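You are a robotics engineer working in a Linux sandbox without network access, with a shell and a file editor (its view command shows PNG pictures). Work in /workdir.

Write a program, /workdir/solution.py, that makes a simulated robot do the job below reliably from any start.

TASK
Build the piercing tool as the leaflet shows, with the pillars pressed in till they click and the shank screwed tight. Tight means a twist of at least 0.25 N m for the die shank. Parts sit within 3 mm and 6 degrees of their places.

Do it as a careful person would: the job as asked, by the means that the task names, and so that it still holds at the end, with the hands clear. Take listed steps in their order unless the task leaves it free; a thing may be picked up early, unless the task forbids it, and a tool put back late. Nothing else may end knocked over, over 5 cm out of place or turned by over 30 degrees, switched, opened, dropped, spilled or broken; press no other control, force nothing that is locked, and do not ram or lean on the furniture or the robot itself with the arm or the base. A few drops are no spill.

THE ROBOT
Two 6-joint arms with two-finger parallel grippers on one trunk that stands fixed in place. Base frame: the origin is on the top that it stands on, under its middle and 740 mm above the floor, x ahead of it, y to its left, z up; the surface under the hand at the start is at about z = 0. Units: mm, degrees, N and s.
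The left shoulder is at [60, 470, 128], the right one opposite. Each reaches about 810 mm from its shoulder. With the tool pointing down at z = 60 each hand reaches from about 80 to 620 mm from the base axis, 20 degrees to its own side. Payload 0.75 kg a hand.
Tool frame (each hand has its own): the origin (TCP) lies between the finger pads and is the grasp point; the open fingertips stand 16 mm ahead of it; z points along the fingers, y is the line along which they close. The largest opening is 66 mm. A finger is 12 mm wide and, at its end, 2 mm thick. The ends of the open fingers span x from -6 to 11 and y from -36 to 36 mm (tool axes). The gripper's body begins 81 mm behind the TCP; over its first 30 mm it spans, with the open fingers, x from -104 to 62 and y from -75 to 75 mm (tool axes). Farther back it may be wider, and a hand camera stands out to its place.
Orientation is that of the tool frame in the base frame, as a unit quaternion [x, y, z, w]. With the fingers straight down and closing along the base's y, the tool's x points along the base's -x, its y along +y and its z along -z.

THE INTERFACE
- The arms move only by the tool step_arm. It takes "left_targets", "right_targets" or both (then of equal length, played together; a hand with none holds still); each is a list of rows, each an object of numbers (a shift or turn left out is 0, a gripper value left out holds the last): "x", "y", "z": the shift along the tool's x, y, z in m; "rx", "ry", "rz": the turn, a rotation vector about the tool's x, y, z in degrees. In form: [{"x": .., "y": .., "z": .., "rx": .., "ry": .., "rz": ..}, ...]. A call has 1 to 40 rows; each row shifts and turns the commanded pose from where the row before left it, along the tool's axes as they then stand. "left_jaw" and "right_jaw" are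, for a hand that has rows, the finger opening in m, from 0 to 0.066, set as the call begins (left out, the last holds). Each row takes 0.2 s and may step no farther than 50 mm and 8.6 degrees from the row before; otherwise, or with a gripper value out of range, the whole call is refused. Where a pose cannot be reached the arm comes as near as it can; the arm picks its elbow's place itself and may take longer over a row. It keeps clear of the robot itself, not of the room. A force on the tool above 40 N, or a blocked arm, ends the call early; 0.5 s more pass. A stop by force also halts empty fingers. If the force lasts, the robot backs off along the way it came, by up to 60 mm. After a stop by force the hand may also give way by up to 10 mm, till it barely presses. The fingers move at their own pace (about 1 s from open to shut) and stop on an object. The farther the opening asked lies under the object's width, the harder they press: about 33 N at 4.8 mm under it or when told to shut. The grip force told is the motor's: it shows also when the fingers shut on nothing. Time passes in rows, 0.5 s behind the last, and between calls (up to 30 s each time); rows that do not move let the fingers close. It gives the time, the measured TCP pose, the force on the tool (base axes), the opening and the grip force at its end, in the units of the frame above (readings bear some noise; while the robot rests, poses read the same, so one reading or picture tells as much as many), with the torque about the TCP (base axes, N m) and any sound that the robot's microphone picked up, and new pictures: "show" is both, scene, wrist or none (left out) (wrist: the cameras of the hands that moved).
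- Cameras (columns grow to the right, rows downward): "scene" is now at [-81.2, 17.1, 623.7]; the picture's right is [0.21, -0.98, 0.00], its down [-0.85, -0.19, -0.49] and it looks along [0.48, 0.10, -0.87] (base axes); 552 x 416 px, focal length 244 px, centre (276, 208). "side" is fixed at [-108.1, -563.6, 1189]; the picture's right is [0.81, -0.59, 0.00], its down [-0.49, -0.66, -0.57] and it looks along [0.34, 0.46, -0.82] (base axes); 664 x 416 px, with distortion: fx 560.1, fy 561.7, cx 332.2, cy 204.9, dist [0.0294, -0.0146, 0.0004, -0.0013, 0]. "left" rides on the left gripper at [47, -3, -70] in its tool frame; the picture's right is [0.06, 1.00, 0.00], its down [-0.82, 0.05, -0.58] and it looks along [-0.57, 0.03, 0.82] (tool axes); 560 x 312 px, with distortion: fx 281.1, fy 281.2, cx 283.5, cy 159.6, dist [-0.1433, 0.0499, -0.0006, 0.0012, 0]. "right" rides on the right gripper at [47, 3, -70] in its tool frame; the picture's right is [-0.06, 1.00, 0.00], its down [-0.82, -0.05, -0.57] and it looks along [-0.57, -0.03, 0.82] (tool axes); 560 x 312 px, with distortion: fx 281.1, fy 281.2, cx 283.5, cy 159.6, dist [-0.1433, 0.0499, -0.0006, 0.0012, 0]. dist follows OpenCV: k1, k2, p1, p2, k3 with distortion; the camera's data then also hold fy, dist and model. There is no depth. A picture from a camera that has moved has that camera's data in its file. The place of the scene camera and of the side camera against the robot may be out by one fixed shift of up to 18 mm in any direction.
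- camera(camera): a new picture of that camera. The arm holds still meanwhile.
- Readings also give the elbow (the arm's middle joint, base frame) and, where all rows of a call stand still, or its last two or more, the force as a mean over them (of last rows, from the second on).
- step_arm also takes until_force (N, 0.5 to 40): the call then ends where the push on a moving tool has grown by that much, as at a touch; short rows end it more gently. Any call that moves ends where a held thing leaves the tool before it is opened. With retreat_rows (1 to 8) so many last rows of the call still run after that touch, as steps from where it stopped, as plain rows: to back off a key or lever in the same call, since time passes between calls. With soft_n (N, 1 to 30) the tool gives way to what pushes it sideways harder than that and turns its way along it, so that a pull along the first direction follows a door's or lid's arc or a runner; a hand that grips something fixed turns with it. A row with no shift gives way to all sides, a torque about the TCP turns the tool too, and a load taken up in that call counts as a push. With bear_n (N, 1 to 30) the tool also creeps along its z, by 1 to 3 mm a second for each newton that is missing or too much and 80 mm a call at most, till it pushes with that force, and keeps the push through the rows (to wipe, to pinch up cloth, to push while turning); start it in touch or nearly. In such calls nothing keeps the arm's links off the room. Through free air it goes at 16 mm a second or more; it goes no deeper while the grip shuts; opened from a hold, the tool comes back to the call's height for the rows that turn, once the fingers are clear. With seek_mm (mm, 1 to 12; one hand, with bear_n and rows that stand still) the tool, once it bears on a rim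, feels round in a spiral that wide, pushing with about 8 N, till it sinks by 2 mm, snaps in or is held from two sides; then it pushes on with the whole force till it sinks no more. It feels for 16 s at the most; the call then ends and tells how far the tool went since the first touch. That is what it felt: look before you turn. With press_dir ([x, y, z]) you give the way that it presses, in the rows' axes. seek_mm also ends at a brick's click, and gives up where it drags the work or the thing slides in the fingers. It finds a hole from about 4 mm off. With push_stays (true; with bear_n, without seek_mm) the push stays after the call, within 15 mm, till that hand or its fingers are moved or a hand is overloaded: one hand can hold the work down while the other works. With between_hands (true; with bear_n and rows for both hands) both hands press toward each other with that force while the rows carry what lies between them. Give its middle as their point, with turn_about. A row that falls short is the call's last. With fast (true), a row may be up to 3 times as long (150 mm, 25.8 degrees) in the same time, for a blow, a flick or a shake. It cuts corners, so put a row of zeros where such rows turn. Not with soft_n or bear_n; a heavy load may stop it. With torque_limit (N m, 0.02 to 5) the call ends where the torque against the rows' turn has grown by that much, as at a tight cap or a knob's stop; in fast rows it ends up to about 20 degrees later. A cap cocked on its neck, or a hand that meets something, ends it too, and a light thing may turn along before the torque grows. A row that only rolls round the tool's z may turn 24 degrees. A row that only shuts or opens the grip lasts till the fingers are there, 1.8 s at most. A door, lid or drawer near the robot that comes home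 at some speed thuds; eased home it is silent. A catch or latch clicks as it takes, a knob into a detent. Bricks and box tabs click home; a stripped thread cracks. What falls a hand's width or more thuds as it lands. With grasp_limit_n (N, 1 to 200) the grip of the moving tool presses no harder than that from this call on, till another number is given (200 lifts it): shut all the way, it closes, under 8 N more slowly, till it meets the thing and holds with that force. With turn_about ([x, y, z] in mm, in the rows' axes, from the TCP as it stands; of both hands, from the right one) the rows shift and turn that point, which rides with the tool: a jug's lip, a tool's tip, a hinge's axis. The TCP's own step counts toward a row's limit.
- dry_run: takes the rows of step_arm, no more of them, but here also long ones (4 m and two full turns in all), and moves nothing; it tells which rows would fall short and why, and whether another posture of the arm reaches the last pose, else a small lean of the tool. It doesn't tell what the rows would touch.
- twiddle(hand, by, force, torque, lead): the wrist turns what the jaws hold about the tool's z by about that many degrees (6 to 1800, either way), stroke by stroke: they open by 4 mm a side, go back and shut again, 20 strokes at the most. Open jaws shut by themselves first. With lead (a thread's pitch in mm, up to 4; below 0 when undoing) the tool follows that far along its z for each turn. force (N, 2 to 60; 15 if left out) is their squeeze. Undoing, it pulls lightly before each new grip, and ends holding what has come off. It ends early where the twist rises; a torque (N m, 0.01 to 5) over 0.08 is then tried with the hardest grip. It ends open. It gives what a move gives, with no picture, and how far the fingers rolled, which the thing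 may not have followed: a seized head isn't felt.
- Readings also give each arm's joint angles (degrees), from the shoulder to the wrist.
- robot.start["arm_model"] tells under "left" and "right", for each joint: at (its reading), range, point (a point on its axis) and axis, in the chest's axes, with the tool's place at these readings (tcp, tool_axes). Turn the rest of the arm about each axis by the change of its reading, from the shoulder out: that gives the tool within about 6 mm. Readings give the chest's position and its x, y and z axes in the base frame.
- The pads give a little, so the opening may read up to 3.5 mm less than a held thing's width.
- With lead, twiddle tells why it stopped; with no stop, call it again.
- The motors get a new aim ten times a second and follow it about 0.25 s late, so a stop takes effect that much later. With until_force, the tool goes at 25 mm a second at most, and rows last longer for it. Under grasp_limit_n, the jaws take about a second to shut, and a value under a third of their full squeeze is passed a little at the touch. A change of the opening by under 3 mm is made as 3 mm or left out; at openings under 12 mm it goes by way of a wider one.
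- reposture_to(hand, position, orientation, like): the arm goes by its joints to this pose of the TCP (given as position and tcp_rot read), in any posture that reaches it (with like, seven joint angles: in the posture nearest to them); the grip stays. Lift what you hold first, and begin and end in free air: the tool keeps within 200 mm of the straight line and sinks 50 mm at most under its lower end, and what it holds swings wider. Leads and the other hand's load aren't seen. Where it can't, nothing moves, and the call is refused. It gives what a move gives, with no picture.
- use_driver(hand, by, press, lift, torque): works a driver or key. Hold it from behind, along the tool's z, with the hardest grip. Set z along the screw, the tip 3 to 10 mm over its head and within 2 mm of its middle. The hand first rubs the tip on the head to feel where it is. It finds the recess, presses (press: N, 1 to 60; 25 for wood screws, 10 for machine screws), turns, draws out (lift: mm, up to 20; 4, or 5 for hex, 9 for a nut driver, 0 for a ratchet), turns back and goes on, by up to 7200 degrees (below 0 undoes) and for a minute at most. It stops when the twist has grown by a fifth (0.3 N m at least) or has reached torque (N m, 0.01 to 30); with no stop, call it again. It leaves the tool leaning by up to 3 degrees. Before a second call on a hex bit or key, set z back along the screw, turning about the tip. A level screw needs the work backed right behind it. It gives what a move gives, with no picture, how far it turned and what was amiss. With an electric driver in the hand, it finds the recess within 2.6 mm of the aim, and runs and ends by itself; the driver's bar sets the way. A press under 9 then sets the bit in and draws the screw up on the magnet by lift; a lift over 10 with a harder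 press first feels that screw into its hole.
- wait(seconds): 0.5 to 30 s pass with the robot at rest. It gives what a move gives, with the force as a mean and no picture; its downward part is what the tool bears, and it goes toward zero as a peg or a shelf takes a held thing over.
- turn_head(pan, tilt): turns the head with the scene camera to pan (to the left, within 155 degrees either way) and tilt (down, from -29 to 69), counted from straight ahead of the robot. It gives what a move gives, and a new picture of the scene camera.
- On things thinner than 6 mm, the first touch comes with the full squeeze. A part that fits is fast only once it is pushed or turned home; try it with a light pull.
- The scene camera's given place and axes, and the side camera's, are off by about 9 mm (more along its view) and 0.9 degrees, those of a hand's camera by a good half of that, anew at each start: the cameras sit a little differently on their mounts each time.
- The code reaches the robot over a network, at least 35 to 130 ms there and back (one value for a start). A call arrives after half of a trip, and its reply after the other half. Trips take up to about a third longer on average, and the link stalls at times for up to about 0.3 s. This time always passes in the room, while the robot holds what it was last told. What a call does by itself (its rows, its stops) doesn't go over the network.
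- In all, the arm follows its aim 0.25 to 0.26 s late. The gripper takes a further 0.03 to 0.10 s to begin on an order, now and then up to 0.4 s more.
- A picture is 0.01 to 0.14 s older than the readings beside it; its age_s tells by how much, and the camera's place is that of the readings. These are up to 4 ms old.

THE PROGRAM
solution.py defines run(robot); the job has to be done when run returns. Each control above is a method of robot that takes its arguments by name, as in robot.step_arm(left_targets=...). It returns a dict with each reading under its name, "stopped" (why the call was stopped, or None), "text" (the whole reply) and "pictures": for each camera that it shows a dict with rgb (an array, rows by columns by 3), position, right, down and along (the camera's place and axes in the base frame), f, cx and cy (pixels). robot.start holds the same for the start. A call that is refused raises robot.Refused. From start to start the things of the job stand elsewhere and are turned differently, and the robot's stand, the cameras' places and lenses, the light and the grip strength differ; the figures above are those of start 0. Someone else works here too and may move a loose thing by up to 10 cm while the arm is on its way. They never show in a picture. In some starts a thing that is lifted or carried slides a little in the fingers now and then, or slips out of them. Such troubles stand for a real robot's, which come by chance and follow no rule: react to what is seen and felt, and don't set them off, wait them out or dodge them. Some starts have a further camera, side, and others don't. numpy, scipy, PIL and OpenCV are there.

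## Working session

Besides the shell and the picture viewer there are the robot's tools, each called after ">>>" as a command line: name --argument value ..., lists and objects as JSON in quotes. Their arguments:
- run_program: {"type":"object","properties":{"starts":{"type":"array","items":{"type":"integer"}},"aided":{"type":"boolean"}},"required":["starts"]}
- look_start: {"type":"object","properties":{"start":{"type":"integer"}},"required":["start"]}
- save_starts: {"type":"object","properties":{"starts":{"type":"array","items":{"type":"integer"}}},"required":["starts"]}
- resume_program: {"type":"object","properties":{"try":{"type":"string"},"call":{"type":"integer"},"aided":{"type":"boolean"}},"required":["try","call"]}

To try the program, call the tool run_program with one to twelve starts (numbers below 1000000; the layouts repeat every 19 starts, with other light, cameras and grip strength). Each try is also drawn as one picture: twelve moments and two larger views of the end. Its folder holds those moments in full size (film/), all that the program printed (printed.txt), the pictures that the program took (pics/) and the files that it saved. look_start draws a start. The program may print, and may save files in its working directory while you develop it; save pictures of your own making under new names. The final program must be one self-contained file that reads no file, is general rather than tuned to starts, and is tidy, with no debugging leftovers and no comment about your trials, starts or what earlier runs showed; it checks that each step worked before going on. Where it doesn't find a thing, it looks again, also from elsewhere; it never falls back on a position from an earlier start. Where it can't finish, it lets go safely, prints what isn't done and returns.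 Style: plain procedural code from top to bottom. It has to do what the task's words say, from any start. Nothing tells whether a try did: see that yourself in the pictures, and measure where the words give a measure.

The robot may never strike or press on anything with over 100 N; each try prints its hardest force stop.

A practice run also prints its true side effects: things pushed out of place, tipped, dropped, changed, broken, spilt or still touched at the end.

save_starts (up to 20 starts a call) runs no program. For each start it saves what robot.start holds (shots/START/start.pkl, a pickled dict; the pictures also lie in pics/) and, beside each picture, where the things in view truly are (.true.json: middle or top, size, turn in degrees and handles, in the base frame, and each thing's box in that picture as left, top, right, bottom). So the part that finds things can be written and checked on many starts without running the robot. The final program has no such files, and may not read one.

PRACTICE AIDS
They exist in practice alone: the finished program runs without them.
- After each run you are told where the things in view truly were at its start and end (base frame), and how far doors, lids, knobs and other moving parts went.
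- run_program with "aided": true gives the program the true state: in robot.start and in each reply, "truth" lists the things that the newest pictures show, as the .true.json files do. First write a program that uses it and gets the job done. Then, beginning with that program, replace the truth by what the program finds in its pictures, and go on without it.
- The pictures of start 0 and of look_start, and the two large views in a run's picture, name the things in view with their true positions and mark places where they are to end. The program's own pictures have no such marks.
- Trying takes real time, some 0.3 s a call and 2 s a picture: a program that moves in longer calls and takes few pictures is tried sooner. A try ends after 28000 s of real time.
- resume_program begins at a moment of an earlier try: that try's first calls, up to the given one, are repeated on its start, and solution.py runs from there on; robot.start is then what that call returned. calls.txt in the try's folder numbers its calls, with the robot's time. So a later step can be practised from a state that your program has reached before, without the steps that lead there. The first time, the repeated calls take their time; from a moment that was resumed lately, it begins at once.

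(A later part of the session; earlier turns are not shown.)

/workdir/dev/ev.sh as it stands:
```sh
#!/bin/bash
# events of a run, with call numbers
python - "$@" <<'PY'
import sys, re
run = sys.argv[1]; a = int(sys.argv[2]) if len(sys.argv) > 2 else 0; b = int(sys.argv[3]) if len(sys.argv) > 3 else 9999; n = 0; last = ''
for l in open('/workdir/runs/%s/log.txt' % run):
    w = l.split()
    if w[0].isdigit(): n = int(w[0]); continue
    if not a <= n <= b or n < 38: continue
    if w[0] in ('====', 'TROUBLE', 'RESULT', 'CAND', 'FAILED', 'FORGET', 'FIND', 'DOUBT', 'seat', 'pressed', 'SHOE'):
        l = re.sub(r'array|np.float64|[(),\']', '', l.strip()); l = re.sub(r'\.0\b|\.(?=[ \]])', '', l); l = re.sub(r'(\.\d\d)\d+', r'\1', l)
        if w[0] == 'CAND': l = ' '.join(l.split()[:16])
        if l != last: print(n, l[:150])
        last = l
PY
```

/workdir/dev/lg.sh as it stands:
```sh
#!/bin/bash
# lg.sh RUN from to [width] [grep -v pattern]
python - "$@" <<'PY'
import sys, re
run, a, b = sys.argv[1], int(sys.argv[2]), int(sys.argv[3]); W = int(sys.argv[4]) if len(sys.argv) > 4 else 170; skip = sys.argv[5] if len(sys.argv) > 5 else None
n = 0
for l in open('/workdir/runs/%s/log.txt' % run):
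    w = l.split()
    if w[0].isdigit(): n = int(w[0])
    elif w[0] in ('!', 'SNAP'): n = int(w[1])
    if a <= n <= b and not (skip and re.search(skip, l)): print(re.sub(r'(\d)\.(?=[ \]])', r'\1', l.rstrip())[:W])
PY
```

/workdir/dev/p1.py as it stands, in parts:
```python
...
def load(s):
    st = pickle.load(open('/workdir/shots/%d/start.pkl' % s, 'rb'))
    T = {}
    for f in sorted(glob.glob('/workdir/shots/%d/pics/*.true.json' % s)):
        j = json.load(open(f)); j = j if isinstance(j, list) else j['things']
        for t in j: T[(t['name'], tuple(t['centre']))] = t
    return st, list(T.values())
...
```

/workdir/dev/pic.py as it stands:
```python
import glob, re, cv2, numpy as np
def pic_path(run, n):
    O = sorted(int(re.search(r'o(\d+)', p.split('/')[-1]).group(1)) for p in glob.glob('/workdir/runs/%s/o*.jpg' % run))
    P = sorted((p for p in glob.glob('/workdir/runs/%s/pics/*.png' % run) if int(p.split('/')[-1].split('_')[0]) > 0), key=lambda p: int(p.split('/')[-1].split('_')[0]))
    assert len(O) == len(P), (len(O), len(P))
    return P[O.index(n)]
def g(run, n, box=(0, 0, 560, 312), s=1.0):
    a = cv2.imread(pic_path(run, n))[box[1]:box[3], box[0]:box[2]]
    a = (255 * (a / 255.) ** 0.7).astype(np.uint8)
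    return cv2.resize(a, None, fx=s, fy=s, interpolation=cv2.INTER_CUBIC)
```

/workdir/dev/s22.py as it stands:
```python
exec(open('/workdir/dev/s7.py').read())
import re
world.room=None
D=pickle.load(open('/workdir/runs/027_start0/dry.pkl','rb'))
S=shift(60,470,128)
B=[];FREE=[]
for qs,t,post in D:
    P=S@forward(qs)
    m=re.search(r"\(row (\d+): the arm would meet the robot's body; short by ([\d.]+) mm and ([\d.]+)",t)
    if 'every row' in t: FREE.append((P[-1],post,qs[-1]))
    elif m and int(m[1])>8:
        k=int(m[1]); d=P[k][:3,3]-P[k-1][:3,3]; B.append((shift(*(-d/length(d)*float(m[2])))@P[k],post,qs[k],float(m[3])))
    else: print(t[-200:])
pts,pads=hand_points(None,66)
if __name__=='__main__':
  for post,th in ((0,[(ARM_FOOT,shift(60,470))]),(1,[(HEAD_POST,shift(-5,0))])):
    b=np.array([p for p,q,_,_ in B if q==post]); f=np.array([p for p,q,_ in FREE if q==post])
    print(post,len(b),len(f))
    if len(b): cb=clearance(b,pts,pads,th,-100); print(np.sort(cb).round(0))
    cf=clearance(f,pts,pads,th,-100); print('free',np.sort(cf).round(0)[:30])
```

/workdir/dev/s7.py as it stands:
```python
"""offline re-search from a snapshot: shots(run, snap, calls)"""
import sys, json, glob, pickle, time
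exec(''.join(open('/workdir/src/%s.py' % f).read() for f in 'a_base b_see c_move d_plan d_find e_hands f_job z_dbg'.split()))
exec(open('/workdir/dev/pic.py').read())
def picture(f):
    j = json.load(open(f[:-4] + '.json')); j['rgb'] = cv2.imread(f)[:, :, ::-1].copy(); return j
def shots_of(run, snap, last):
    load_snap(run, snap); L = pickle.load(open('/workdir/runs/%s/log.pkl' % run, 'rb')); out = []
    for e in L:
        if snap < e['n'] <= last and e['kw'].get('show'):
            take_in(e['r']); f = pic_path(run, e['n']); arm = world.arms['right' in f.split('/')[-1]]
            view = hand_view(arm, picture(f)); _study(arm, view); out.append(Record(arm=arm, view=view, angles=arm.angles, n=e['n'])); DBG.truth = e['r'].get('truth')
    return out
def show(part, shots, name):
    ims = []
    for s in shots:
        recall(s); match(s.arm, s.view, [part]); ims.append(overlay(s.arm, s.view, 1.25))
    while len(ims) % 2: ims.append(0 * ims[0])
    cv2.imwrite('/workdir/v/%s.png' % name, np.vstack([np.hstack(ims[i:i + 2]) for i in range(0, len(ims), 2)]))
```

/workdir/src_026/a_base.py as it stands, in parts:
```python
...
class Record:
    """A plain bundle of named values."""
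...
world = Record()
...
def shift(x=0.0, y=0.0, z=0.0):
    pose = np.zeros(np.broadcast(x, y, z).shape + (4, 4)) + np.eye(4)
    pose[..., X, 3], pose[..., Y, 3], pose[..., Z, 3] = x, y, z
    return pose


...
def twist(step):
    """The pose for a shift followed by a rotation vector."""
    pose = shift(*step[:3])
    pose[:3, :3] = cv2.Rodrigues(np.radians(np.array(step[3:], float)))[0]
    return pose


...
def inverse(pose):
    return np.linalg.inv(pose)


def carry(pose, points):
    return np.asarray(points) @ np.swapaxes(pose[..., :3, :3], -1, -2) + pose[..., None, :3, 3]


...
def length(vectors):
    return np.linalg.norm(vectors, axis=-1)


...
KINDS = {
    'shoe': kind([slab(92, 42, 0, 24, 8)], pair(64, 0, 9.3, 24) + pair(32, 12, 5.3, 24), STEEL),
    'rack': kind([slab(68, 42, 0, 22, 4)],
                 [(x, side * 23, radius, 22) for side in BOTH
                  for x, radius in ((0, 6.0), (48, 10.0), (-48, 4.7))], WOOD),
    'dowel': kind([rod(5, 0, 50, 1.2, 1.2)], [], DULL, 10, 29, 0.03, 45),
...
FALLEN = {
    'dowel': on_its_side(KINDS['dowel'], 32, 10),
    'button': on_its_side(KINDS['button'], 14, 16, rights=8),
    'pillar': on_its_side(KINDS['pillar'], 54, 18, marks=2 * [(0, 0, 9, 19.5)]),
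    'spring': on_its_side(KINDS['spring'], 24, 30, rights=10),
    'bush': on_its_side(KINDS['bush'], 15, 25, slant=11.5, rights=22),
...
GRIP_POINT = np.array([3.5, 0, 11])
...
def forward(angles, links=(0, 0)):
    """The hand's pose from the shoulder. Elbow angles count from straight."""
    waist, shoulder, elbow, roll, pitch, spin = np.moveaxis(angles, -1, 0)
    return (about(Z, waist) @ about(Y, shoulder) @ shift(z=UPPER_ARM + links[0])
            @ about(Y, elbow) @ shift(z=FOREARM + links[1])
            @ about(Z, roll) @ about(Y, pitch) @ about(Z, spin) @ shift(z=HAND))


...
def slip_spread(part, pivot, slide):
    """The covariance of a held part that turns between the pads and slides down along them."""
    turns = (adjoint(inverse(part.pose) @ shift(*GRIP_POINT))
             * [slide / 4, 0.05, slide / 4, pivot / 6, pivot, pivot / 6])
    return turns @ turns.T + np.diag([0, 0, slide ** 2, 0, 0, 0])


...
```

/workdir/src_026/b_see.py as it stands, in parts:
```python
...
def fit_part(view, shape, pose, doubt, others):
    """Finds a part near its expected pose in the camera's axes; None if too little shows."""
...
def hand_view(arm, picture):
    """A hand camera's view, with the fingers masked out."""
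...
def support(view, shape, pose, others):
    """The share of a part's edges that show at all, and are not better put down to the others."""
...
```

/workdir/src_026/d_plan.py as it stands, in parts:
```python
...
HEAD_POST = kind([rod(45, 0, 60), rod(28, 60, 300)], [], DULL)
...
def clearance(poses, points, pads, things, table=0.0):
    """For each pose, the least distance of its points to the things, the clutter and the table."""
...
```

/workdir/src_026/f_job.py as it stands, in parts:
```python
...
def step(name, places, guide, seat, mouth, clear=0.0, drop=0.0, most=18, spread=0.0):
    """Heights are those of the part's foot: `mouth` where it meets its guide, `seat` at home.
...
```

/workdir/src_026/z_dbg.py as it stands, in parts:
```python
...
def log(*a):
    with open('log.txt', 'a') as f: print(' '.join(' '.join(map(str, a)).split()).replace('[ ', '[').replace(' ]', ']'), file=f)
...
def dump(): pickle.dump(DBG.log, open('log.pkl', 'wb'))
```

```bash
cd /workdir && cat > dev/s25.py <<'E'
__name__='x'
exec(open('/workdir/dev/s22.py').read())
b=np.array([p for p,q,_,_ in B]); f=np.array([p for p,q,_ in FREE]); isp=np.array([q for p,q,_,_ in B]); fp=np.array([q for p,q,_ in FREE])
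PALM=[(0,30,-55),(0,-30,-55)]
def g(P,c): return length(carry(P,PALM)-c).min(-1)
print('base',np.sort(g(b[~isp],(60,472,42))).round()[::-1]); print(np.sort(g(f[~fp],(60,472,42))).round()[:20])
phys=clearance(b[isp],pts,pads,[(HEAD_POST,shift(-5,0))],-100); gg=g(b[isp],(-3,0,0))
print('post',sorted(zip(gg[phys>-3].round(),phys[phys>-3].round()))[::-1])
L=pickle.load(open('/workdir/runs/026_start123/log.pkl','rb'))
for e in L:
    if e['n'] in (114,117,119,123,140,147,177,180): print(e['n'],g((S@forward(np.array([e['aim'],e['q'],e['goal']]))),(60,472,42)).round())
E
python dev/s25.py | sed 's/np.float64//g'; cat /tmp/replay.out | cut -c1-50
```

```text
base [174. 169. 167. 165. 165. 164. 164. 163. 163. 163. 162. 162. 162. 162. 162. 161. 161. 161. 160. 160. 160. 160. 160. 160. 160. 160. 159. 159. 159. 159. 159. 159. 159. 159. 159. 159. 159. 158. 158.
 158. 158. 158. 157. 157. 157. 157. 157. 157. 157. 157. 157. 156. 156. 156. 156. 156. 156. 156. 155. 155. 155. 155. 154. 154. 154. 154. 153. 153. 153. 153. 153. 152. 152. 152. 152. 152. 151. 151.
 151. 151. 151. 151. 150. 150. 150. 149. 149. 148. 148. 148. 148. 147. 146. 145. 142. 142.]
[144. 147. 150. 151. 152. 152. 153. 154. 155. 155. 155. 156. 156. 156. 157. 157. 157. 159. 159. 160.]
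post [((231.0), (4.0)), ((143.0), (11.0)), ((127.0), (8.0)), ((123.0), (8.0)), ((123.0), (5.0)), ((122.0), (15.0)), ((122.0), (7.0)), ((121.0), (13.0)), ((119.0), (8.0)), ((117.0), (8.0)), ((117.0), (7.0)), ((117.0), (1.0)), ((117.0), (0.0)), ((116.0), (8.0)), ((116.0), (4.0)), ((116.0), (4.0)), ((116.0), (1.0)), ((116.0), (-1.0)), ((116.0), (-2.0)), ((115.0), (15.0)), ((115.0), (11.0)), ((115.0), (3.0)), ((115.0), (2.0)), ((115.0), (-2.0)), ((113.0), (5.0)), ((113.0), (2.0)), ((113.0), (2.0)), ((113.0), (-2.0)), ((112.0), (8.0)), ((112.0), (2.0)), ((111.0), (6.0)), ((111.0), (2.0)), ((107.0), (7.0))]
114 [163. 164. 163.]
117 [159. 157. 152.]
119 [149. 156. 149.]
123 [143. 160. 150.]
140 [148. 169. 164.]
147 [147. 162. 164.]
177 [145. 155. 156.]
180 [142. 154. 153.]
026_start119 29 66:done 102:done 130:done 161:the 
026_start120 87 59:done 122:done 152:done 187:done
026_start121 106 66:done 110:done 158:done 209:don
026_start122 76 69:done 107:done 139:done 174:done
026_start124 64 79:done 110:the bloc 117:done 167:
```

```bash
cd /workdir && dev/lg.sh 026_start125 512 576 135 'LOOK' | cut -c1-135 | head -90
```

```text
513 l n6 [140 112 29] miss [-0 -0.2 -1.5] F [0 0 -10] w 49.9 push -1.0
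514 l n2 [140 111 30] miss [0.3 -0.2 -1.2] F [-1 -0 -9] w 49.9 push -1.0
515 l n10 [142 110 31] miss [2.4 1.7 0.7] F [1 -0 -8] w 49.9 push -2.0
517 l n33 miss [0.1 3.1 -3.4] F [0 -0 -5] w 49.9 foot [1.5 -2.7 114.6] err [3.2 -4.9 0.6] z 114 tilt 0/0.1 yaw 0.0/0.3
519 l n6 miss [0.1 0.6 -1.2] F [0 1 -6] w 49.9 foot [0.2 -0.5 93.8] err [1.2 -0.6 -0.2] z 94 tilt 0/0.2 yaw 0.0/-0.1
521 l n3 miss [0.2 -0.3 -0.1] F [0 -0 -6] w 49.9 foot [-0.3 0.1 90.9] err [-0.3 0.1 -0.1] z 91 tilt 0/0.1 yaw 0.0/0.0
522 l n4 miss [0.8 -0.6 -0.2] F [1 1 -5] w 49.9 push 0.0 foot [-1 0.1 85.8] err [-1 0.1 -0.2] z 86 tilt 0/0.1 yaw 0.0/0.1
523 l n3 miss [1.1 -0.2 2.1] F [1 -0 6] w 49.9 push 1.0 foot [-1.1 -0.5 84.8] err [-1.1 -0.4 -0.2] z 85 tilt 0/0.2 yaw 0.0/0.1
524 l n3 miss [1.1 -0.1 3] F [1 1 6] w 49.9 push 1.0 foot [-1.1 -0.5 84.8] err [-1 -0.5 -0.2] z 85 tilt 0/0.4 yaw 0.0/0.1
525 l n10 miss [1.1 -0.1 1.5] F [4 -2 4] w 49.9 push 2.5 foot [-1.1 -0.4 84.8] err [-0.9 -0.4 -0.2] z 85 tilt 0/0.8 yaw 0.0/0.3
527 l n7 [335 121 147] miss [1.2 -0.1 1.2] F [-0 -1 -1] w 58.9
528 l n20 [278 130 141] miss [0.5 -1.1 2.5] F [4 0 1] w 65.7
530 l n25 [342 181 150] miss [0.1 0.4 4.7] F [-2 -0 -1] w 65.7
532 l n14 [301 168 143] miss [0.3 -0.1 -1.9] F [3 0 1] w 65.7
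534 l n23 [292 90 143] miss [-0.3 -0.5 -1.8] F [-4 0 -1] w 65.7
537 l n49 [380 160 144] miss [0.3 0.6 -0.5] F [1 -0 1] w 65.7
guess None (0.38552315259308934, True) [0.11 -0.08 83.61] 4.244064552373641
guess (0, 0.6, 0.8) (0.31172210896133623, False) [0 -0 69] 0.02107904817047845
guess (4.5, 4.5, 2) (0.4192467237119567, True) [-0 -0.87 80.66] 6.379356577630488
guess (13.5, 4.5, 2) (0.4206671536436064, True) [0.06 -0.9 80.69] 6.04148669405829
seat plate [0.06 -0.9 80.69] err [-0.7 -7.6 0.6] z 72 tilt 18/6.0 yaw 0.0/0.0
539 l n26 [332 160 126] miss [-0.4 0.3 0.1] F [1 0 1] w 29.8
541 l n5 [332 159 113] miss [0.1 0.1 -0.5] F [-0 -0 1] w 0.0
542 l n5 [331 160 109] miss [-0.7 -0.2 -0.4] F [-1 -0 4] w 0.0 push 1.0
543 l n5 [332 159 109] miss [0.3 0.1 2.7] F [0 0 9] w 0.0 push 1.0
544 l n5 [332 159 109] miss [0.3 0.1 2.9] F [0 0 15] w 0.0 push 5.0
545 l n5 [332 159 109] miss [0.3 0.1 2.9] F [2 2 16] w 0.0 push 9.0
546 l n5 [332 159 109] miss [0.3 -0 2.9] F [1 1 19] w 0.0 push 13.0
547 l n5 [332 159 109] miss [0.3 0.1 2.9] F [3 2 25] w 0.0 push 17.0
548 l n5 [332 159 109] miss [0.2 0 2.9] F [2 3 25] w 0.0 push 21.0
549 l n5 [332 159 109] miss [0.4 0 2.9] F [3 2 31] w 0.0 push 25.0
550 l n5 [332 159 108] miss [0.4 0 2.9] F [3 3 35] w 0.0 push 29.0
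552 l n5 [332 159 126] miss [0.4 -0.4 -0.4] F [-1 -1 -1] w 0.0
pressed []
553 l n24 [282 130 143] miss [0.5 -0.6 0.2] F [0 0 1] w 66.0
555 l n25 [343 181 142] miss [-1.7 -0 -0.3] F [2 0 -0] w 66.0
guess None (0.4459154703589373, True) [0.02 -0.88 80.92] 7.887769207962391
guess (0, 0.6, 0.8) (0.2992480393215145, False) [-0 -0 69] 0.025113108902402557
guess (4.5, 4.5, 2) (0.3754465940787836, False) [-0.12 -0.89 80.16] 4.7871294094804995
guess (13.5, 4.5, 2) (0.3932819111203706, False) [-0.1 -0.9 80.24] 4.710990242124699
seat plate [0.02 -0.88 80.92] err [-0.8 -7.2 1.8] z 71 tilt 17/7.9 yaw 0.0/-0.1
557 l n10 [333 159 126] miss [0.7 0.4 -0.9] F [-3 0 -1] w 30.1
559 l n4 [332 159 114] miss [0.5 -0.3 0.5] F [1 -0 1] w 0.0
560 l n5 [331 160 110] miss [-1 -0.3 -1] F [1 0 1] w 0.0 push 1.0
561 l n5 [332 160 109] miss [0 0.5 2] F [0 0 8] w 0.0 push 1.0
562 l n5 [332 160 109] miss [0.1 0.5 2.9] F [-1 1 14] w 0.0 push 5.0
563 l n5 [332 159 109] miss [0.1 0.4 3] F [2 1 15] w 0.0 push 9.0
564 l n5 [332 160 109] miss [0.1 0.4 2.9] F [1 2 18] w 0.0 push 13.0
565 l n5 [332 160 109] miss [0.1 0.5 2.9] F [2 3 22] w 0.0 push 17.0
566 l n5 [332 160 109] miss [0.1 0.5 2.9] F [3 2 25] w 0.0 push 21.0
567 l n5 [332 160 109] miss [-0.1 0.4 2.8] F [3 2 31] w 0.0 push 25.0
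568 l n5 [332 160 109] miss [-0.1 0.4 2.9] F [5 2 34] w 0.0 push 29.0
570 l n5 [332 160 128] miss [0 0.5 0.6] F [1 0 -2] w 0.0
pressed []
571 l n24 [283 130 143] miss [0.6 -0.7 0.9] F [1 0 1] w 66.0
573 l n25 [345 182 140] miss [-1.9 0.5 -1.1] F [-0 -0 -0] w 66.0
guess None (0.6869150104963384, True) [-0.11 -0.35 80.27] 13.90358649975014
guess (0, 0.6, 0.8) (0.3067468808756934, False) [0 0 69] 0.026233938456589355
guess (4.5, 4.5, 2) (0.4305473957862054, True) [-0.14 -0.46 79.62] 7.458369508809483
guess (13.5, 4.5, 2) (0.43875043563075833, True) [-0.1 -0.46 79.59] 7.858342475677735
seat plate [-0.11 -0.35 80.27] err [-1.1 -8.4 0.8] z 71 tilt 16/13.9 yaw 0.0/-0.3
TROUBLE the plate does not sit
576 l n6 [347 187 181] miss [0.8 0.9 1.4] F [-0 -0 -2] w 66.0
SNAP 576 plate
==== plate left 0 1.4 t 1290.8
```

```bash
cd /workdir && dev/lg.sh 026_start129 482 545 135 'LOOK|guess|F .* w (0|6|3)'; echo; dev/lg.sh 026_start125 576 629 135 'LOOK|guess|F .* w (0|6|3)'; echo; for r in runs/02[56]*; do echo ${r:5} $(awk '/==== plate/{p=1} /==== punch/{p=0} p' $r/log.txt | grep -E "w (49|50).*foot|^seat" | awk '/foot/{for(i=1;i<=NF;i++) if($i=="foot"){last=$(i+1)" "$(i+2)" "$(i+3)}} /^seat/{if(last!="")printf "%s -> ", last; last=""; for(i=1;i<=NF;i++) if($i=="tilt") printf "z%s t%s; ", $(i-1), $(i+1)}'); done
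```

```text
482 l n2 [138 -23 30] miss [0.9 -1.3 -1.1] F [1 0 -9] w 49.8 push -1.0
483 l n10 [137 -26 32] miss [2.8 -2.1 1.8] F [1 -0 -7] w 49.8 push -2.0
485 l n23 miss [-0.9 1.4 -1.9] F [3 -0 -6] w 49.8 foot [1.5 -0.6 116.1] err [2.5 -1.7 1.1] z 115 tilt 0/0.4 yaw 0.0/0.1
487 l n7 miss [0 -0.6 -0.1] F [0 1 -5] w 49.8 foot [-0.5 0.6 94.9] err [-0.4 0.4 0.9] z 94 tilt 1/0.6 yaw 0.0/-0.1
489 l n3 miss [-0.2 -0.7 -1.3] F [0 0 -6] w 49.8 foot [-0.2 0.7 89.7] err [0.9 0.6 0.7] z 89 tilt 0/0.4 yaw -1.0/-0.3
490 l n2 miss [-0.7 0.6 -0.5] F [-3 -1 -7] w 49.8 foot [1 -0.1 90.5] err [3 -1.2 0.5] z 89 tilt 0/0.5 yaw -1.0/-0.2
491 l n2 miss [0.9 -0 -0.4] F [-5 -0 -7] w 49.8 foot [-0.9 -0.5 90.6] err [-0.8 -1.6 0.6] z 89 tilt 0/0.4 yaw -1.0/-0.2
492 l n4 miss [0.5 -0.4 1.3] F [1 0 -6] w 49.8 push 0.0 foot [-0.6 0.1 87.3] err [-0.5 -1 0.3] z 86 tilt 0/0.3 yaw 0.0/-0.2
493 l n3 miss [0.2 -0.6 1.6] F [2 -1 -2] w 49.8 push 1.0 foot [-0.5 0.4 85.9] err [0.6 0.3 0.9] z 85 tilt 0/0.3 yaw 0.0/-0.2
494 l n3 miss [0.7 -0.4 0.7] F [1 -1 -1] w 49.8 push 1.0 foot [-0.9 -0.1 83.6] err [-0.8 -1.1 0.6] z 79 tilt 2/0.3 yaw 0.0/-0.2
495 l n3 miss [0.8 -0.4 2.7] F [1 -1 -4] w 49.8 push 1.0 foot [-0.9 -0.1 83.3] err [-0.8 -1.1 0.3] z 79 tilt 3/0.5 yaw 0.0/-0.1
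496 l n10 miss [0.5 -0.7 0.3] F [2 -1 -2] w 49.8 push 2.5 foot [-0.8 0.3 82.1] err [-1.7 0.3 1.1] z 75 tilt 4/0.6 yaw -1.0/-0.3
498 l n7 [341 12 146] miss [1 0.6 2.7] F [1 0 -2] w 58.5
seat plate [-0.18 0.24 77.44] err [-3.9 0.3 0.4] z 69 tilt 6/5.8 yaw 0.0/-0.2
503 l n9 [342 43 128] miss [0 0.2 1] F [-4 -0 -1] w 29.6
pressed []
seat plate [-0.27 -0.18 77.56] err [-4 -0.2 0.5] z 69 tilt 6/5.8 yaw 0.0/-0.1
pressed []
seat plate [-0.17 -0.45 77.67] err [-3.9 -1.4 0.6] z 69 tilt 6/5.8 yaw 0.0/-0.2
TROUBLE the plate does not sit
SNAP 544 plate
==== plate left 8 1.9 t 1159.2

SNAP 576 plate
==== plate left 0 1.4 t 1290.8
585 l n6 miss [1.4 0.5 -2] F [6 0 -7] w 49.9 push -1.0 foot [-1.1 -1.3 91.1] err [-2.5 -3.3 0.1] z 90 tilt 1/0.5 yaw 0.0/-0.1
586 l n6 miss [0 -0.3 -3] F [0 1 -9] w 49.9 push -1.0 foot [-0.2 0.1 101.2] err [-0.5 0 0.2] z 99 tilt 1/0.7 yaw 0.0/-0.2
587 l n6 miss [0.3 -0.2 -3.8] F [0 -0 -9] w 49.9 push -1.0 foot [-0.4 -0 110.3] err [-1.6 -0 0.3] z 108 tilt 1/0.8 yaw 0.0/-0.2
588 l n3 miss [0.5 -0.3 -3.2] F [-0 -1 -9] w 49.9 push -1.0 foot [-0.6 -0.1 110.9] err [-1.8 -0.1 -0.1] z 109 tilt 1/0.8 yaw 0.0/-0.2
589 l n11 miss [1.6 1.5 -0.7] F [3 0 -7] w 49.9 push -2.0 foot [-0.7 -2.4 113.5] err [-2.2 -5.2 0.5] z 112 tilt 1/0.5 yaw -1.0/-0.5
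591 l n3 miss [0.7 0.8 -3.9] F [5 0 -6] w 49.9 foot [-0.1 -1 114.1] err [-0.3 -2 0.1] z 113 tilt 0/0.4 yaw 0.0/-0.2
593 l n6 miss [0.3 0.1 -0.5] F [1 1 -6] w 49.9 foot [-0.1 -0.2 94.5] err [0.7 -0.3 0.5] z 93 tilt 1/0.6 yaw 0.0/-0.0
595 l n3 miss [0.3 -0 0.4] F [1 0 -6] w 49.9 foot [-0.3 -0.2 91.4] err [-0.4 -0.2 0.4] z 91 tilt 0/0.4 yaw 0.0/0.0
596 l n4 miss [-0.6 -0.4 0] F [1 -0 -5] w 49.9 push 0.0 foot [0.3 0.7 86] err [1.2 0.5 0] z 85 tilt 0/0.2 yaw 0.0/0.1
597 l n3 miss [-0.2 -0.5 2.1] F [-1 -1 6] w 49.9 push 1.0 foot [-0.1 0.5 85.1] err [0.9 0.4 0.1] z 85 tilt 0/0.1 yaw 0.0/0.1
598 l n3 miss [-0 -0.4 3] F [-1 0 8] w 49.9 push 1.0 foot [-0.2 0.4 85.1] err [0.8 0.3 0.1] z 85 tilt 0/0.1 yaw 0.0/0.1
599 l n10 miss [0.1 0.2 -1.9] F [0 -0 -3] w 49.9 push 2.5 foot [-0.1 -0.1 81.7] err [1 -0.4 0.7] z 80 tilt 1/0.5 yaw 0.0/0.1
600 l n3 miss [0.4 0.1 1.6] F [-1 1 -2] w 49.9 push 1.0 foot [-0.3 -0.3 80.3] err [0.8 -0.5 0.3] z 77 tilt 2/0.4 yaw 0.0/0.1
601 l n3 miss [0.4 -0 0.9] F [-0 1 -2] w 49.9 push 1.0 foot [-0.4 -0.2 78.1] err [0.7 -0.4 0.1] z 72 tilt 4/0.4 yaw 0.0/0.1
602 l n3 miss [0.4 -0.3 1.1] F [0 0 3] w 49.9 push 1.0 foot [-0.6 0 76.2] err [0.5 -0.1 0.2] z 68 tilt 5/0.5 yaw 0.0/0.3
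603 l n3 miss [0.5 -0.3 2.9] F [-0 0 4] w 49.9 push 1.0 foot [-0.6 0 76.1] err [0.5 -0.1 0.1] z 68 tilt 5/0.5 yaw 0.0/0.3
604 l n10 miss [0.3 -0.5 1.3] F [0 -0 6] w 49.9 push 2.5 foot [-0.5 0.4 75.9] err [0.7 1.2 0.9] z 68 tilt 5/0.5 yaw 0.0/0.4
606 l n7 [333 121 139] miss [-0.1 -0.4 1.2] F [0 0 -2] w 58.9
seat plate [-0.38 -0.25 75.99] err [2 -0.1 0.9] z 68 tilt 5/4.6 yaw 0.0/-0.2
611 l n9 [339 84 123] miss [-0.9 -0.3 -1.1] F [-4 0 -1] w 29.8
pressed []
seat plate [-0.72 0.15 69.04] err [-0.6 1.1 0] z 69 tilt 0/0.2 yaw 0.0/-0.2
SNAP 629 punch
==== punch left 8 1.4 t 1399.5

025_start107 [-0.5 0.1 85.7] -> z85 t0/0.6; z85 t0/0.3; z85 t0/0.4; [0.4 -0.3 82.1] -> z82 t0/0.6; z73 t3/3.2; z69 t2/1.6; z69 t0/0.6;
025_start108 [0.1 -0.1 75.7] -> z68 t5/4.5; z69 t0/0.4;
025_start109 [-0.3 -0. 85.5] -> z71 t7/7.1; z69 t2/1.9; z69 t0/0.1;
025_start110 [-0.1 0.1 69.3] -> z69 t0/0.5;
025_start111 [0.2 -0.1 69.7] -> z69 t0/0.3;
025_start112 [-0.8 -0.5 75.5] -> z69 t5/4.5; z69 t0/0.5;
025_start113 [-1.1 0.3 83.6] -> z72 t16/13.3; z69 t0/11.0; z69 t0/8.5; z69 t0/2.7; [-0. 0.6 68.9] -> z69 t0/0.3;
025_start114 [-0.5 0.2 79.7] -> z69 t4/4.0; z69 t0/0.4;
025_start115 [1.4 -0.7 75.7] -> z68 t5/4.6; z69 t0/0.1;
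025_start116 [-0.9 -0.2 75.7] -> z69 t5/4.5; z69 t0/0.5;
025_start117
025_start118 [-1.2 0. 79.5] -> z70 t6/6.1; z69 t1/1.0; z69 t0/0.6;
026_start119
026_start120 [-0.4 0.2 82.3] -> z81 t0/0.4; z74 t4/4.3; z69 t3/3.3; z69 t0/0.6;
026_start121 [-0.5 -0.3 75.3] -> z69 t5/4.6; z69 t0/0.4;
026_start122 [0. 0.3 76.5] -> z69 t5/4.3; z69 t0/0.4;
026_start123
026_start124 [-0.8 0.3 69.1] -> z69 t0/0.5;
026_start125 [-1.1 -0.4 84.8] -> z72 t18/6.0; z71 t17/7.9; z71 t16/13.9; [-0.5 0.4 75.9] -> z68 t5/4.6; z69 t0/0.2;
026_start126 [-0.2 -0.7 75.8] -> z69 t5/4.4; z69 t0/0.5;
026_start127 [0.1 -0.4 76.2] -> z68 t5/4.9; z69 t0/0.9;
026_start128 [0.7 -0.6 76.8] -> z69 t4/4.2; z69 t0/0.3;
026_start129 [-0.8 0.3 82.1] -> z69 t6/5.8; z69 t6/5.8; z69 t6/5.8; [-1.1 0.1 75.6] -> z69 t5/4.5; z69 t0/0.3;
026_start130 [-1.2 -0. 75.6] -> z69 t5/4.5; z69 t0/0.6;
```

```bash
cd /workdir && dev/lg.sh 026_start121 612 762 150 'LOOK' | awk 'NR<=32 || NR%5==0' | cut -c1-140 | sed 's/ w 1[0-9.]*//'; cat /tmp/replay.out | cut -c1-30
```

```text
612 r n2 [403 -329 48] miss [0.7 1.1 -0.5] F [-0 -0 -2] w 26.8
613 r n2 [403 -329 48] miss [0.2 1.2 -0.3] F [-0 2 -2] w 26.7
614 r n2 [403 -329 48] miss [0.3 1.1 -0.1] F [0 1 -2] w 26.7
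615 r n2 [403 -329 49] miss [0.7 0.9 0.1] F [2 1 -0] w 26.7
617 r n6 [405 -328 62] miss [2 0 0.4] F [-0 -0 -2] push -1.0
619 r n34 miss [-0.7 -1.3 2.5] F [0 -0 1] foot [-15.9 -0.4 97.6] err [-32.1 0.1 0.6] z 97 tilt 2/0.2
621 r n3 miss [0.1 -0.7 -0.4] F [-1 -1 -1] foot [-15 -0.4 88.8] err [-30.3 -0.1 -0.2] z 89 tilt 2/0.3
623 r n3 miss [0.8 -0.4 0] F [1 1 0] foot [-14.4 -0.8 85.2] err [-28.6 -0.7 -0.8] z 85 tilt 2/0.5
624 r n2 miss [0.1 0.8 -0.3] F [4 -0 -0] foot [-14 0.6 84.9] err [-28 1.6 -0.1] z 85 tilt 2/0.5
625 r n2 miss [-0.6 -1.7 -0.1] F [1 0 -0] foot [-16.2 -0.4 85.1] err [-32.6 -1 0.1] z 85 tilt 2/0.4
626 r n4 miss [0.1 -1.1 0.4] F [-1 -0 3] push 0.0 foot [-15.6 -0.7 80.6] err [-30.7 -0.5 -0.4] z 81 tilt 2/0.6
627 r n2 miss [0.7 -1 2.5] F [3 -0 5] push 1.0 foot [-14.8 -1.3 80.6] err [-30.2 -2 -0.4] z 81 tilt 3/0.5
628 r n2 miss [0.6 -0.6 1.4] F [6 1 6] push 2.5 foot [-14.9 -1.2 80.5] err [-30 -0.9 -0.5] z 81 tilt 3/0.8
629 r n5 miss [-1.3 -0.9 1.1] F [-5 1 4] push 2.5 foot [-16.8 -0.2 80.1] err [-33.8 0.7 -0.9] z 81 tilt 3/1.2
632 r n3 miss [-0.2 0.2 5.5] F [-6 0 -2] push -1.0 foot [-14.9 0.1 89.8] err [-31.2 0.7 -0.2] z 90 tilt 3/0.5
633 r n5 miss [-0.5 -0.8 -1.1] F [7 0 1] foot [-15.6 -0.2 88.1] err [-31.8 0.1 0.1] z 88 tilt 3/0.3
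635 r n3 miss [-1.2 -0.4 -2.5] F [-0 -0 0] foot [-16 1 82.7] err [-31.8 2.1 -0.3] z 83 tilt 4/1.0
636 r n3 miss [0.9 2.2 2.6] F [4 -0 -0] foot [-12.3 0.4 87.9] err [-25.3 1.2 -1.1] z 88 tilt 3/0.5
637 r n3 miss [-0 -0.5 -0.1] F [7 -0 -0] foot [-15 -0.2 85.1] err [-30.1 0 -0.9] z 85 tilt 3/0.5
638 r n4 miss [-2.1 -0.5 0.5] F [-2 1 -2] push 0.0 foot [-16.5 1.5 80.7] err [-33.1 4 -0.3] z 81 tilt 3/0.6
639 r n2 miss [0.2 -0.5 2.1] F [1 0 6] push 1.0 foot [-15.9 -0.4 80.3] err [-32 0.1 -0.7] z 81 tilt 4/0.6
640 r n2 miss [-0.4 -0.8 1.4] F [-1 -0 6] push 2.5 foot [-15.7 -0.5 80.3] err [-31.7 0.1 -0.7] z 80 tilt 4/1.0
641 r n5 miss [-0.9 -0.7 1.5] F [-5 1 4] push 2.5 foot [-16.1 0.2 80.3] err [-33.1 0.9 -0.7] z 80 tilt 5/1.0
643 r n2 miss [-0.2 -0 2.5] F [5 1 4] push 1.0 foot [-15.8 -0.2 80.4] err [-32.8 0.6 -0.7] z 80 tilt 5/1.1
644 r n2 miss [-0.5 -0.7 1.4] F [-4 3 4] push 2.5 foot [-15.9 -0.3 80.2] err [-31.9 0.2 -0.8] z 80 tilt 5/1.0
645 r n5 miss [0.2 -0.8 1.6] F [5 1 6] push 2.5 foot [-15.5 -1 80.3] err [-31.4 -0.5 -0.7] z 80 tilt 5/0.9
647 r n2 miss [-0 -1 1.5] F [4 1 9] push 4.0 foot [-15.8 -1.2 80.3] err [-31.8 -0.6 -0.7] z 80 tilt 5/1.1
648 r n5 miss [-1.2 -1.6 1.3] F [-5 1 8] push 4.0 foot [-17.4 -0.6 80.1] err [-34.2 0.2 -0.9] z 81 tilt 3/1.5
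651 r n3 miss [0.6 0.7 -1.7] F [-0 1 -0] push -1.0 foot [-14.9 -0.3 82.6] err [-30 0.1 -0.4] z 83 tilt 3/0.6
652 r n2 miss [0.2 -0.3 -0.6] F [-4 -0 -1] push -1.0 foot [-14.6 -0.5 83.7] err [-29.8 -0.2 -1.3] z 84 tilt 3/0.6
653 r n5 miss [-0.1 -1.6 -1.2] F [6 -1 -0] foot [-15.7 -1 88.1] err [-32.1 -1.7 -0.9] z 88 tilt 3/0.4
655 r n3 miss [-0.2 -0.1 0.3] F [5 -0 1] foot [-14.8 0.1 85.6] err [-29.7 1.2 -0.4] z 86 tilt 3/0.6
658 r n2 miss [-0.9 -0.4 1.4] F [-4 1 6] push 2.5 foot [-16 0.6 80.2] err [-31.7 1.8 -0.8] z 81 tilt 3/1.0
665 r n2 miss [0.4 -0.2 1.5] F [4 2 7] push 4.0 foot [-14.8 -0.8 80.3] err [-30.8 -0.3 -0.7] z 81 tilt 3/0.8
673 r n4 miss [0.1 0.5 -0.3] F [6 -0 1] push 0.0 foot [-14.1 0.3 80] err [-29.3 0.3 -1] z 81 tilt 2/0.5
679 r n2 miss [-0.6 0.7 1.5] F [-5 1 4] push 2.5 foot [-14.6 0.8 80] err [-30.4 2.3 -1] z 81 tilt 2/0.9
687 r n5 miss [0.1 -0 -1.5] F [6 1 0] foot [-13.6 -0.2 87.9] err [-29 -0.1 -1.1] z 88 tilt 2/0.5
693 r n2 miss [-0.5 -0.6 -1.6] F [5 0 0] push 1.0 foot [-15.7 0.1 81.1] err [-31.7 0.3 -0.9] z 81 tilt 2/1.0
699 r n2 miss [-0.8 0.1 2.7] F [-7 -0 2] push 1.0 foot [-15.8 0.6 80.4] err [-31.8 1.1 -0.6] z 81 tilt 3/0.9
707 r n3 miss [0.7 0.7 6.3] F [-7 0 -1] push -1.0 foot [-13 -0.6 90.6] err [-27.4 -0.3 -0.4] z 91 tilt 2/0.8
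713 r n3 miss [0.4 -0.4 0.1] F [1 -1 3] push 0.0 foot [-14.8 0.2 80.4] err [-30 0.3 -0.6] z 81 tilt 2/0.3
719 r n2 miss [-0.5 -0.9 1.5] F [3 1 9] push 2.5 foot [-16.2 -0.6 80.4] err [-33.5 -0.8 -0.6] z 81 tilt 2/0.8
727 r n5 miss [-0.4 -0.6 0.2] F [7 0 0] foot [-15.6 -0.9 89.6] err [-32.2 -1.6 -0.4] z 90 tilt 2/0.4
733 r n2 miss [-0.2 -0.8 2.6] F [-4 0 2] push 1.0 foot [-15.9 -0.4 80.5] err [-32.1 -1 -0.5] z 81 tilt 2/0.7
739 r n5 miss [0.8 -0.1 1.5] F [7 0 5] push 2.5 foot [-14.2 -1 80.1] err [-29.3 -0.8 -0.9] z 80 tilt 6/0.5
748 r n3 miss [-0.9 0.5 1.8] F [2 -0 -0] foot [-13.9 1.3 87.2] err [-27.9 2 -0.8] z 87 tilt 2/0.7
753 r n2 miss [-0.4 0 -0.2] F [-5 1 0] foot [-14.7 0.4 74.8] err [-28.8 -0.4 -0.2] z 75 tilt 2/2.5
759 r n7 [398 -10 116] miss [1.1 0.1 0.3] F [-2 0 -0] w 65.8
026_start119 29 66:done 102:do
026_start120 87 59:done 122:do
026_start121 106 66:done 110:d
026_start122 76 69:done 107:do
026_start124 64 79:done 110:th
026_start125 71 72:done 101:do
```

```bash
cd /workdir && dev/lg.sh 026_start128 250 275 170 | cut -c1-170 | head -22; dev/lg.sh 026_start119 200 257 150 'LOOK' | awk 'NR%3==0' | cut -c1-140 | sed 's/ w 1[0-9.]*//'; for r in 120 124 127 129; do dev/ev.sh 026_start$r 150 260 | grep -A2 -B1 pressed | head -4; done;  cat /tmp/replay.out | cut -c1-30; top -bn1 | head -10
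```

```text
250 LOOK l [0.2 0.1 -0 0 0 -0] bridge:0.85/5.8/0.2 punch:0.94/0.7/0.6
SNAP 250 bridge
==== bridge right 0 2.0 t 537.5
251 l n27 [321 431 261] miss [0.6 1.2 1.1] F [0 -0 -1] w 59.8
252 r n32 [69 101 75] miss [-0.4 -1.7 -1.7] F [-6 -0 -1] w 65.9
253 LOOK r [-0.4 -0.1 -0.2 -0 0 0.3] bridge:0.90/1.9/0.8
254 r n4 [67 102 45] miss [0.2 -0.1 -0.7] F [-0 0 1] w 65.9
255 LOOK r [-0.2 -0.2 -0.1 0 0.1 -0.2] bridge:0.82/1.0/1.2
256 r n5 [68 102 25] miss [0.7 -1 0.7] F [1 0 1] w 65.9
257 LOOK r [0.1 0.2 0.1 0 0.1 0.1] bridge:0.85/0.9/1.3
258 r n5 [68 100 16] miss [-1.7 -0.5 -2.7] F [3 -0 1] w 65.9
259 r n3 [67 101 19] miss [-0.7 0.1 1] F [-6 1 0] w 65.9
261 r n6 [67 101 32] miss [-0.2 -0 -0.6] F [0 1 -5] w 49.7 push -1.0
262 LOOK r [0 -0 -0 -0 0 -0] err [2.2 1.1 -0.3] z 13 tilt 0/0.3 yaw 27.0/27.0 bridge:0.82/2.6/0.6
TROUBLE the right hand has no free way
263 r n4 [67 101 40] miss [-0.1 0.1 -0.1] F [2 -1 -6] w 49.7 push -1.0
264 LOOK r [0 -0 -0 0 -0 -0] err [2 0.4 -0.1] z 21 tilt 0/0.4 yaw 27.0/27.0 bridge:0.82/0.9/0.3
266 r n39 [236 40 34] miss [0.3 -2.4 -0.2] F [0 0 -2] w 49.7
267 LOOK r [0.4 0.2 -0.3 -0.1 -0 -0] err [1.9 -0.8 0.2] z 14 tilt 0/0.3 yaw 72.0/71.9 plate:0.91/2.1/0.9 bridge:0.70/0.6/0.6 spring:0.93/0.5/0.6 bush:0.80/1.2/0.2
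268 r n7 [235 39 24] miss [-0.2 -1.4 0.5] F [0 2 -2] w 49.7
269 r n4 [234 39 20] miss [-0.3 0.9 0.7] F [2 -0 7] w 49.7 push 0.0
271 r n5 [233 39 47] miss [0.4 0.3 1.1] F [0 0 -2] w 59.8
205 l n3 miss [-0.4 0.4 -1.3] F [0 0 1] foot [-13.9 0.3 42.8] err [-27.9 0.8 0.8] z 42 tilt 1/0.3
208 l n5 miss [-0.1 0.2 0.7] F [3 -0 1] push 0.0 foot [-14.3 0.3 39.8] err [-28.3 0.8 -0.2] z 39 tilt 1/0.4
211 l n2 miss [0.6 -0.3 0.7] F [2 1 8] push 2.5 foot [-15.2 0.4 37.9] err [-29.2 0.8 -0.1] z 37 tilt 5/0.5
threaded
218 l n11 miss [0 -0.3 -0.1] F [-3 -0 2] push 2.5 foot [-14.7 0.8 32.8] err [-28.8 2.3 0.8] z 32 tilt 3/0.3
222 l n11 miss [-0.1 -0.2 0.5] F [-3 -0 3] push 2.5 foot [-14.3 0.8 32] err [-28.3 1.3 -0] z 31 tilt 2/0.5
227 l n11 miss [-1 -0 -1.2] F [-2 1 9] push 6.0 foot [-13.7 1.5 28.4] err [-27.7 1.8 0.4] z 28 tilt 3/1.6
231 l n11 miss [0.3 -0.1 1] F [-3 -1 4] push 2.5 foot [-14.7 0.6 28.8] err [-29.8 1 1.8] z 27 tilt 2/0.4
236 l n11 miss [-0.4 0.8 1.3] F [-1 1 14] push 6.0 foot [-13.7 0.3 28.3] err [-28.7 -0.4 1.3] z 27 tilt 2/0.6
241 l n2 miss [-0.1 -0.1 -0.7] F [-2 0 -5] push -2.0 foot [-14.2 0.8 31] err [-28.3 1.1 1] z 30 tilt 2/1.0
245 l n2 miss [-0 0.1 2.5] F [-3 1 4] push 1.0 foot [-14.3 0.5 28.5] err [-28.3 -0.1 1.5] z 27 tilt 2/0.7
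249 l n2 miss [0.8 0.2 1.5] F [2 -1 8] push 4.0 foot [-14.8 0.2 28.6] err [-30 0.6 0.6] z 27 tilt 2/0.8
254 l n13 [307 -6 78] miss [0.4 0.6 0.5] F [0 0 1] w 66.0
guess (0, 0.6, 0.8) (0.6518856536842392, True) [-0.06 -0.27 24.79] 0.18185169013876432
seat button [-0.33 -0.1 27.64] err [-28.9 2 -0.3] z 27 tilt 2/1.0
231 seat button [-0.12 0.03 27.16] err [30.8 0 0.3] z 26 tilt 2/1
248 pressed []
252 seat button [-0.33 0.42 24.2] err [31 0.4 0.4] z 24 tilt 0/1
252 ==== button left 0 2.4 t 561.5
229 seat button [-0.05 -0.3 25.57] err [0 -0 0.6] z 25 tilt 2/1.2
243 pressed []
247 seat button [-0.15 -0.57 24.31] err [0.1 -0 0.4] z 24 tilt 0/0.8
247 ==== bridge left 0 2.3 t 583.9
216 seat button [0.15 -0.29 26.51] err [0.4 -0.4 0.5] z 26 tilt 2/1.5
231 pressed []
235 seat button [-0.04 -0.54 24.65] err [-0.7 -0.2 0.6] z 24 tilt 3/2.7
235 ==== button right 0 0.8 relay t 540.8
198 seat button [0 -0.07 26.18] err [-31.1 0.9 0.2] z 26 tilt 1/2.1
215 pressed []
219 seat button [-0.13 -0.25 24.29] err [-31.2 0.7 0.4] z 24 tilt 0/1.7
219 ==== bridge left 0 1.9 t 484.7
026_start119 29 66:done 102:do
026_start120 87 59:done 122:do
026_start121 106 66:done 110:d
026_start122 76 69:done 107:do
026_start124 64 79:done 110:th
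026_start125 71 72:done 101:do
026_start126 61 77:done 109:do
top - 21:26:55 up 13:47,  0 users,  load average: 1.07, 0.98, 0.59
Tasks: 80 total, 2 running, 78 sleep, 0 d-sleep, 0 stopped, 0 zombie
%Cpu(s): 51.3 us,  0.0 sy,  0.0 ni, 48.7 id,  0.0 wa,  0.0 hi,  0.0 si,  0.0 st 
MiB Mem :   3984.7 total,   2961.6 free,    488.5 used,    797.7 buff/cache     
MiB Swap:      0.0 total,      0.0 free,      0.0 used.   3496.2 avail Mem 

  PID USER      PR  NI    VIRT    RES    SHR S  %CPU  %MEM     TIME+ COMMAND
10086 agent     20   0  470220 169344  49528 R  98.9   4.2   7:10.73 python3.13
    1 root      10 -10   67612  14548  10076 S   0.0   0.4   3:56.17 process_a+
    2 root      20   0       0      0      0 S   0.0   0.0   0:00.00 kthreadd
```

```bash
cd /workdir && cat > dev/tilts.py <<'E'
import sys, glob, pickle
for d in sorted(glob.glob('/workdir/runs/%s*' % sys.argv[1])):
    L = pickle.load(open(d + '/log.pkl', 'rb')); worst = {}
    for e in L[-120:]:
        for t in e['r'].get('truth') or []:
            if t['name'].split()[0] in ('die', 'dowel', 'guide', 'pillar', 'punch', 'piercing', 'stripper'): worst[t['name'], round(t['centre'][0] / 12), round(t['centre'][1] / 12)] = t['tilt']
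    mz = [float(l.split('[')[1].split(']')[0].split()[2]) for l in open(d + '/log.txt') if l.startswith('tighten')]
    print(d[-3:], [(k[0], v) for k, v in worst.items() if v > 1], 'Mz', mz[-1:] )
E
python dev/tilts.py 026; sleep 240; cat /tmp/replay.out | cut -c1-30
```

```text
119 [('dowel pin', 3), ('dowel pin', 4), ('guide pillar', 90)] Mz []
120 [] Mz [0.43]
121 [('piercing punch', 2)] Mz [0.44]
122 [] Mz [0.43]
123 [] Mz []
124 [] Mz [0.46]
125 [] Mz [0.45]
126 [] Mz [0.42]
127 [('die button', 3)] Mz [0.43]
128 [] Mz [0.42]
129 [] Mz [0.47]
130 [] Mz [0.43]
026_start119 29 66:done 102:do
026_start120 87 59:done 122:do
026_start121 106 66:done 110:d
026_start122 76 69:done 107:do
026_start124 64 79:done 110:th
026_start125 71 72:done 101:do
026_start126 61 77:done 109:do
026_start127 77 73:done 108:th
026_start128 74 67:done 117:do
026_start129 69 68:done 107:do
026_start130 68 69:done 102:do
```

```bash
cd /workdir && cat > dev/s26.py <<'E'
exec(open('/workdir/dev/s7.py').read())
H=[h for f in sorted(glob.glob('/workdir/dev/held/*.pkl')) for h in pickle.load(open(f,'rb'))]
world.random=np.random.default_rng(0)
def prep(h):
    arm=Record(camera=h['camera'],opening=h['opening']); view=hand_view(arm,picture(h['f']))
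    part=Record(kind=(FALLEN if h['lying'] else KINDS)[h['name']],pose=h['held'],name=h['name'])
    others=[((FALLEN if l else KINDS)[n],p) for (n,l),p in h['others']]
    return view,part,others
if __name__=='__main__':
  R=[]
  for h in H:
    view,part,others=prep(h); sh=part.kind
    if h['lying']: continue
    room=sh.height-(inverse(part.pose)@shift(*GRIP_POINT))[2,3]+4
    f0=fit_part(view,sh,h['pose'],h['doubt'],others)
    if f0 is None: continue
    row=[(0,f0.share,support(view,sh,h['pose']@twist(f0.step),others),f0.count,f0.surprise)]
    for s in np.arange(0,room,7):
        p=h['pose']@shift(z=-s); f=fit_part(view,sh,p,h['doubt']+slip_spread(part,7,3),others)
        if f is not None: row.append((s-f.step[2],f.share,support(view,sh,p@twist(f.step),others),f.count,f.surprise))
    R.append((h['run'],h['n'],h['name'],h['slide'],np.array(row)))
  pickle.dump(R,open('/workdir/dev/s26.pkl','wb'))
E
time python dev/s26.py; cat > dev/s27.py <<'E'
import pickle, numpy as np
np.set_printoptions(suppress=True,precision=2,linewidth=200)
R=pickle.load(open('/workdir/dev/s26.pkl','rb')); print(len(R))
for run,n,name,slide,row in R:
    far=[r for r in row[1:] if r[0]>6]
    if not far: continue
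    b=max(far,key=lambda r:r[1]+r[2]); near=max([r for r in row if r[0]<=6],key=lambda r:r[1]+r[2])
    g=b[1]+b[2]-near[1]-near[2]
    if g>-0.05 or (slide or 0)>5: print(run[-3:],n,name,None if slide is None else round(slide,1),'near',near,'far',b,round(g,2))
E
python dev/s27.py
```

```text
Traceback (most recent call last):
  File "/workdir/dev/s26.py", line 12, in <module>
    view,part,others=prep(h); sh=part.kind
                     ~~~~^^^
  File "/workdir/dev/s26.py", line 5, in prep
    arm=Record(camera=h['camera'],opening=h['opening']); view=hand_view(arm,picture(h['f']))
                                                                                    ~^^^^^
KeyError: 'f'

real	0m0.673s
user	0m0.730s
sys	0m0.065s
Traceback (most recent call last):
  File "/workdir/dev/s27.py", line 3, in <module>
    R=pickle.load(open('/workdir/dev/s26.pkl','rb')); print(len(R))
                  ~~~~^^^^^^^^^^^^^^^^^^^^^^^^^^^^^
FileNotFoundError: [Errno 2] No such file or directory: '/workdir/dev/s26.pkl'
```

```bash
cd /workdir && ls -la dev/held | head -30
```

```text
total 4548
drwxr-xr-x 2 agent agent   4096 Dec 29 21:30 .
drwxr-xr-x 3 agent agent   4096 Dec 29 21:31 ..
-rw-r--r-- 1 agent agent  89878 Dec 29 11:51 019_start0.pkl
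-rw-r--r-- 1 agent agent 104737 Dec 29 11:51 019_start10.pkl
-rw-r--r-- 1 agent agent  89996 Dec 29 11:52 019_start12.pkl
-rw-r--r-- 1 agent agent  97218 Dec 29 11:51 019_start4.pkl
-rw-r--r-- 1 agent agent 130957 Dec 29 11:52 019_start6.pkl
-rw-r--r-- 1 agent agent      5 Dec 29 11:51 019_start7.pkl
-rw-r--r-- 1 agent agent 361703 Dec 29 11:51 020_start0.pkl
-rw-r--r-- 1 agent agent 168447 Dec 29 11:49 020_start1.pkl
-rw-r--r-- 1 agent agent 380761 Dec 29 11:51 020_start15.pkl
-rw-r--r-- 1 agent agent 260941 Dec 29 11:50 020_start3.pkl
-rw-r--r-- 1 agent agent 108664 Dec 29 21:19 026_start119.pkl
-rw-r--r-- 1 agent agent 326538 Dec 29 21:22 026_start120.pkl
-rw-r--r-- 1 agent agent 396212 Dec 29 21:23 026_start121.pkl
-rw-r--r-- 1 agent agent 284729 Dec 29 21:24 026_start122.pkl
-rw-r--r-- 1 agent agent 240033 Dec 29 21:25 026_start124.pkl
-rw-r--r-- 1 agent agent 266231 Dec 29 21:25 026_start125.pkl
-rw-r--r-- 1 agent agent 228909 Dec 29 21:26 026_start126.pkl
-rw-r--r-- 1 agent agent 288582 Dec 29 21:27 026_start127.pkl
-rw-r--r-- 1 agent agent 277988 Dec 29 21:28 026_start128.pkl
-rw-r--r-- 1 agent agent 258703 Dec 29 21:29 026_start129.pkl
-rw-r--r-- 1 agent agent 255163 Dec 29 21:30 026_start130.pkl
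```

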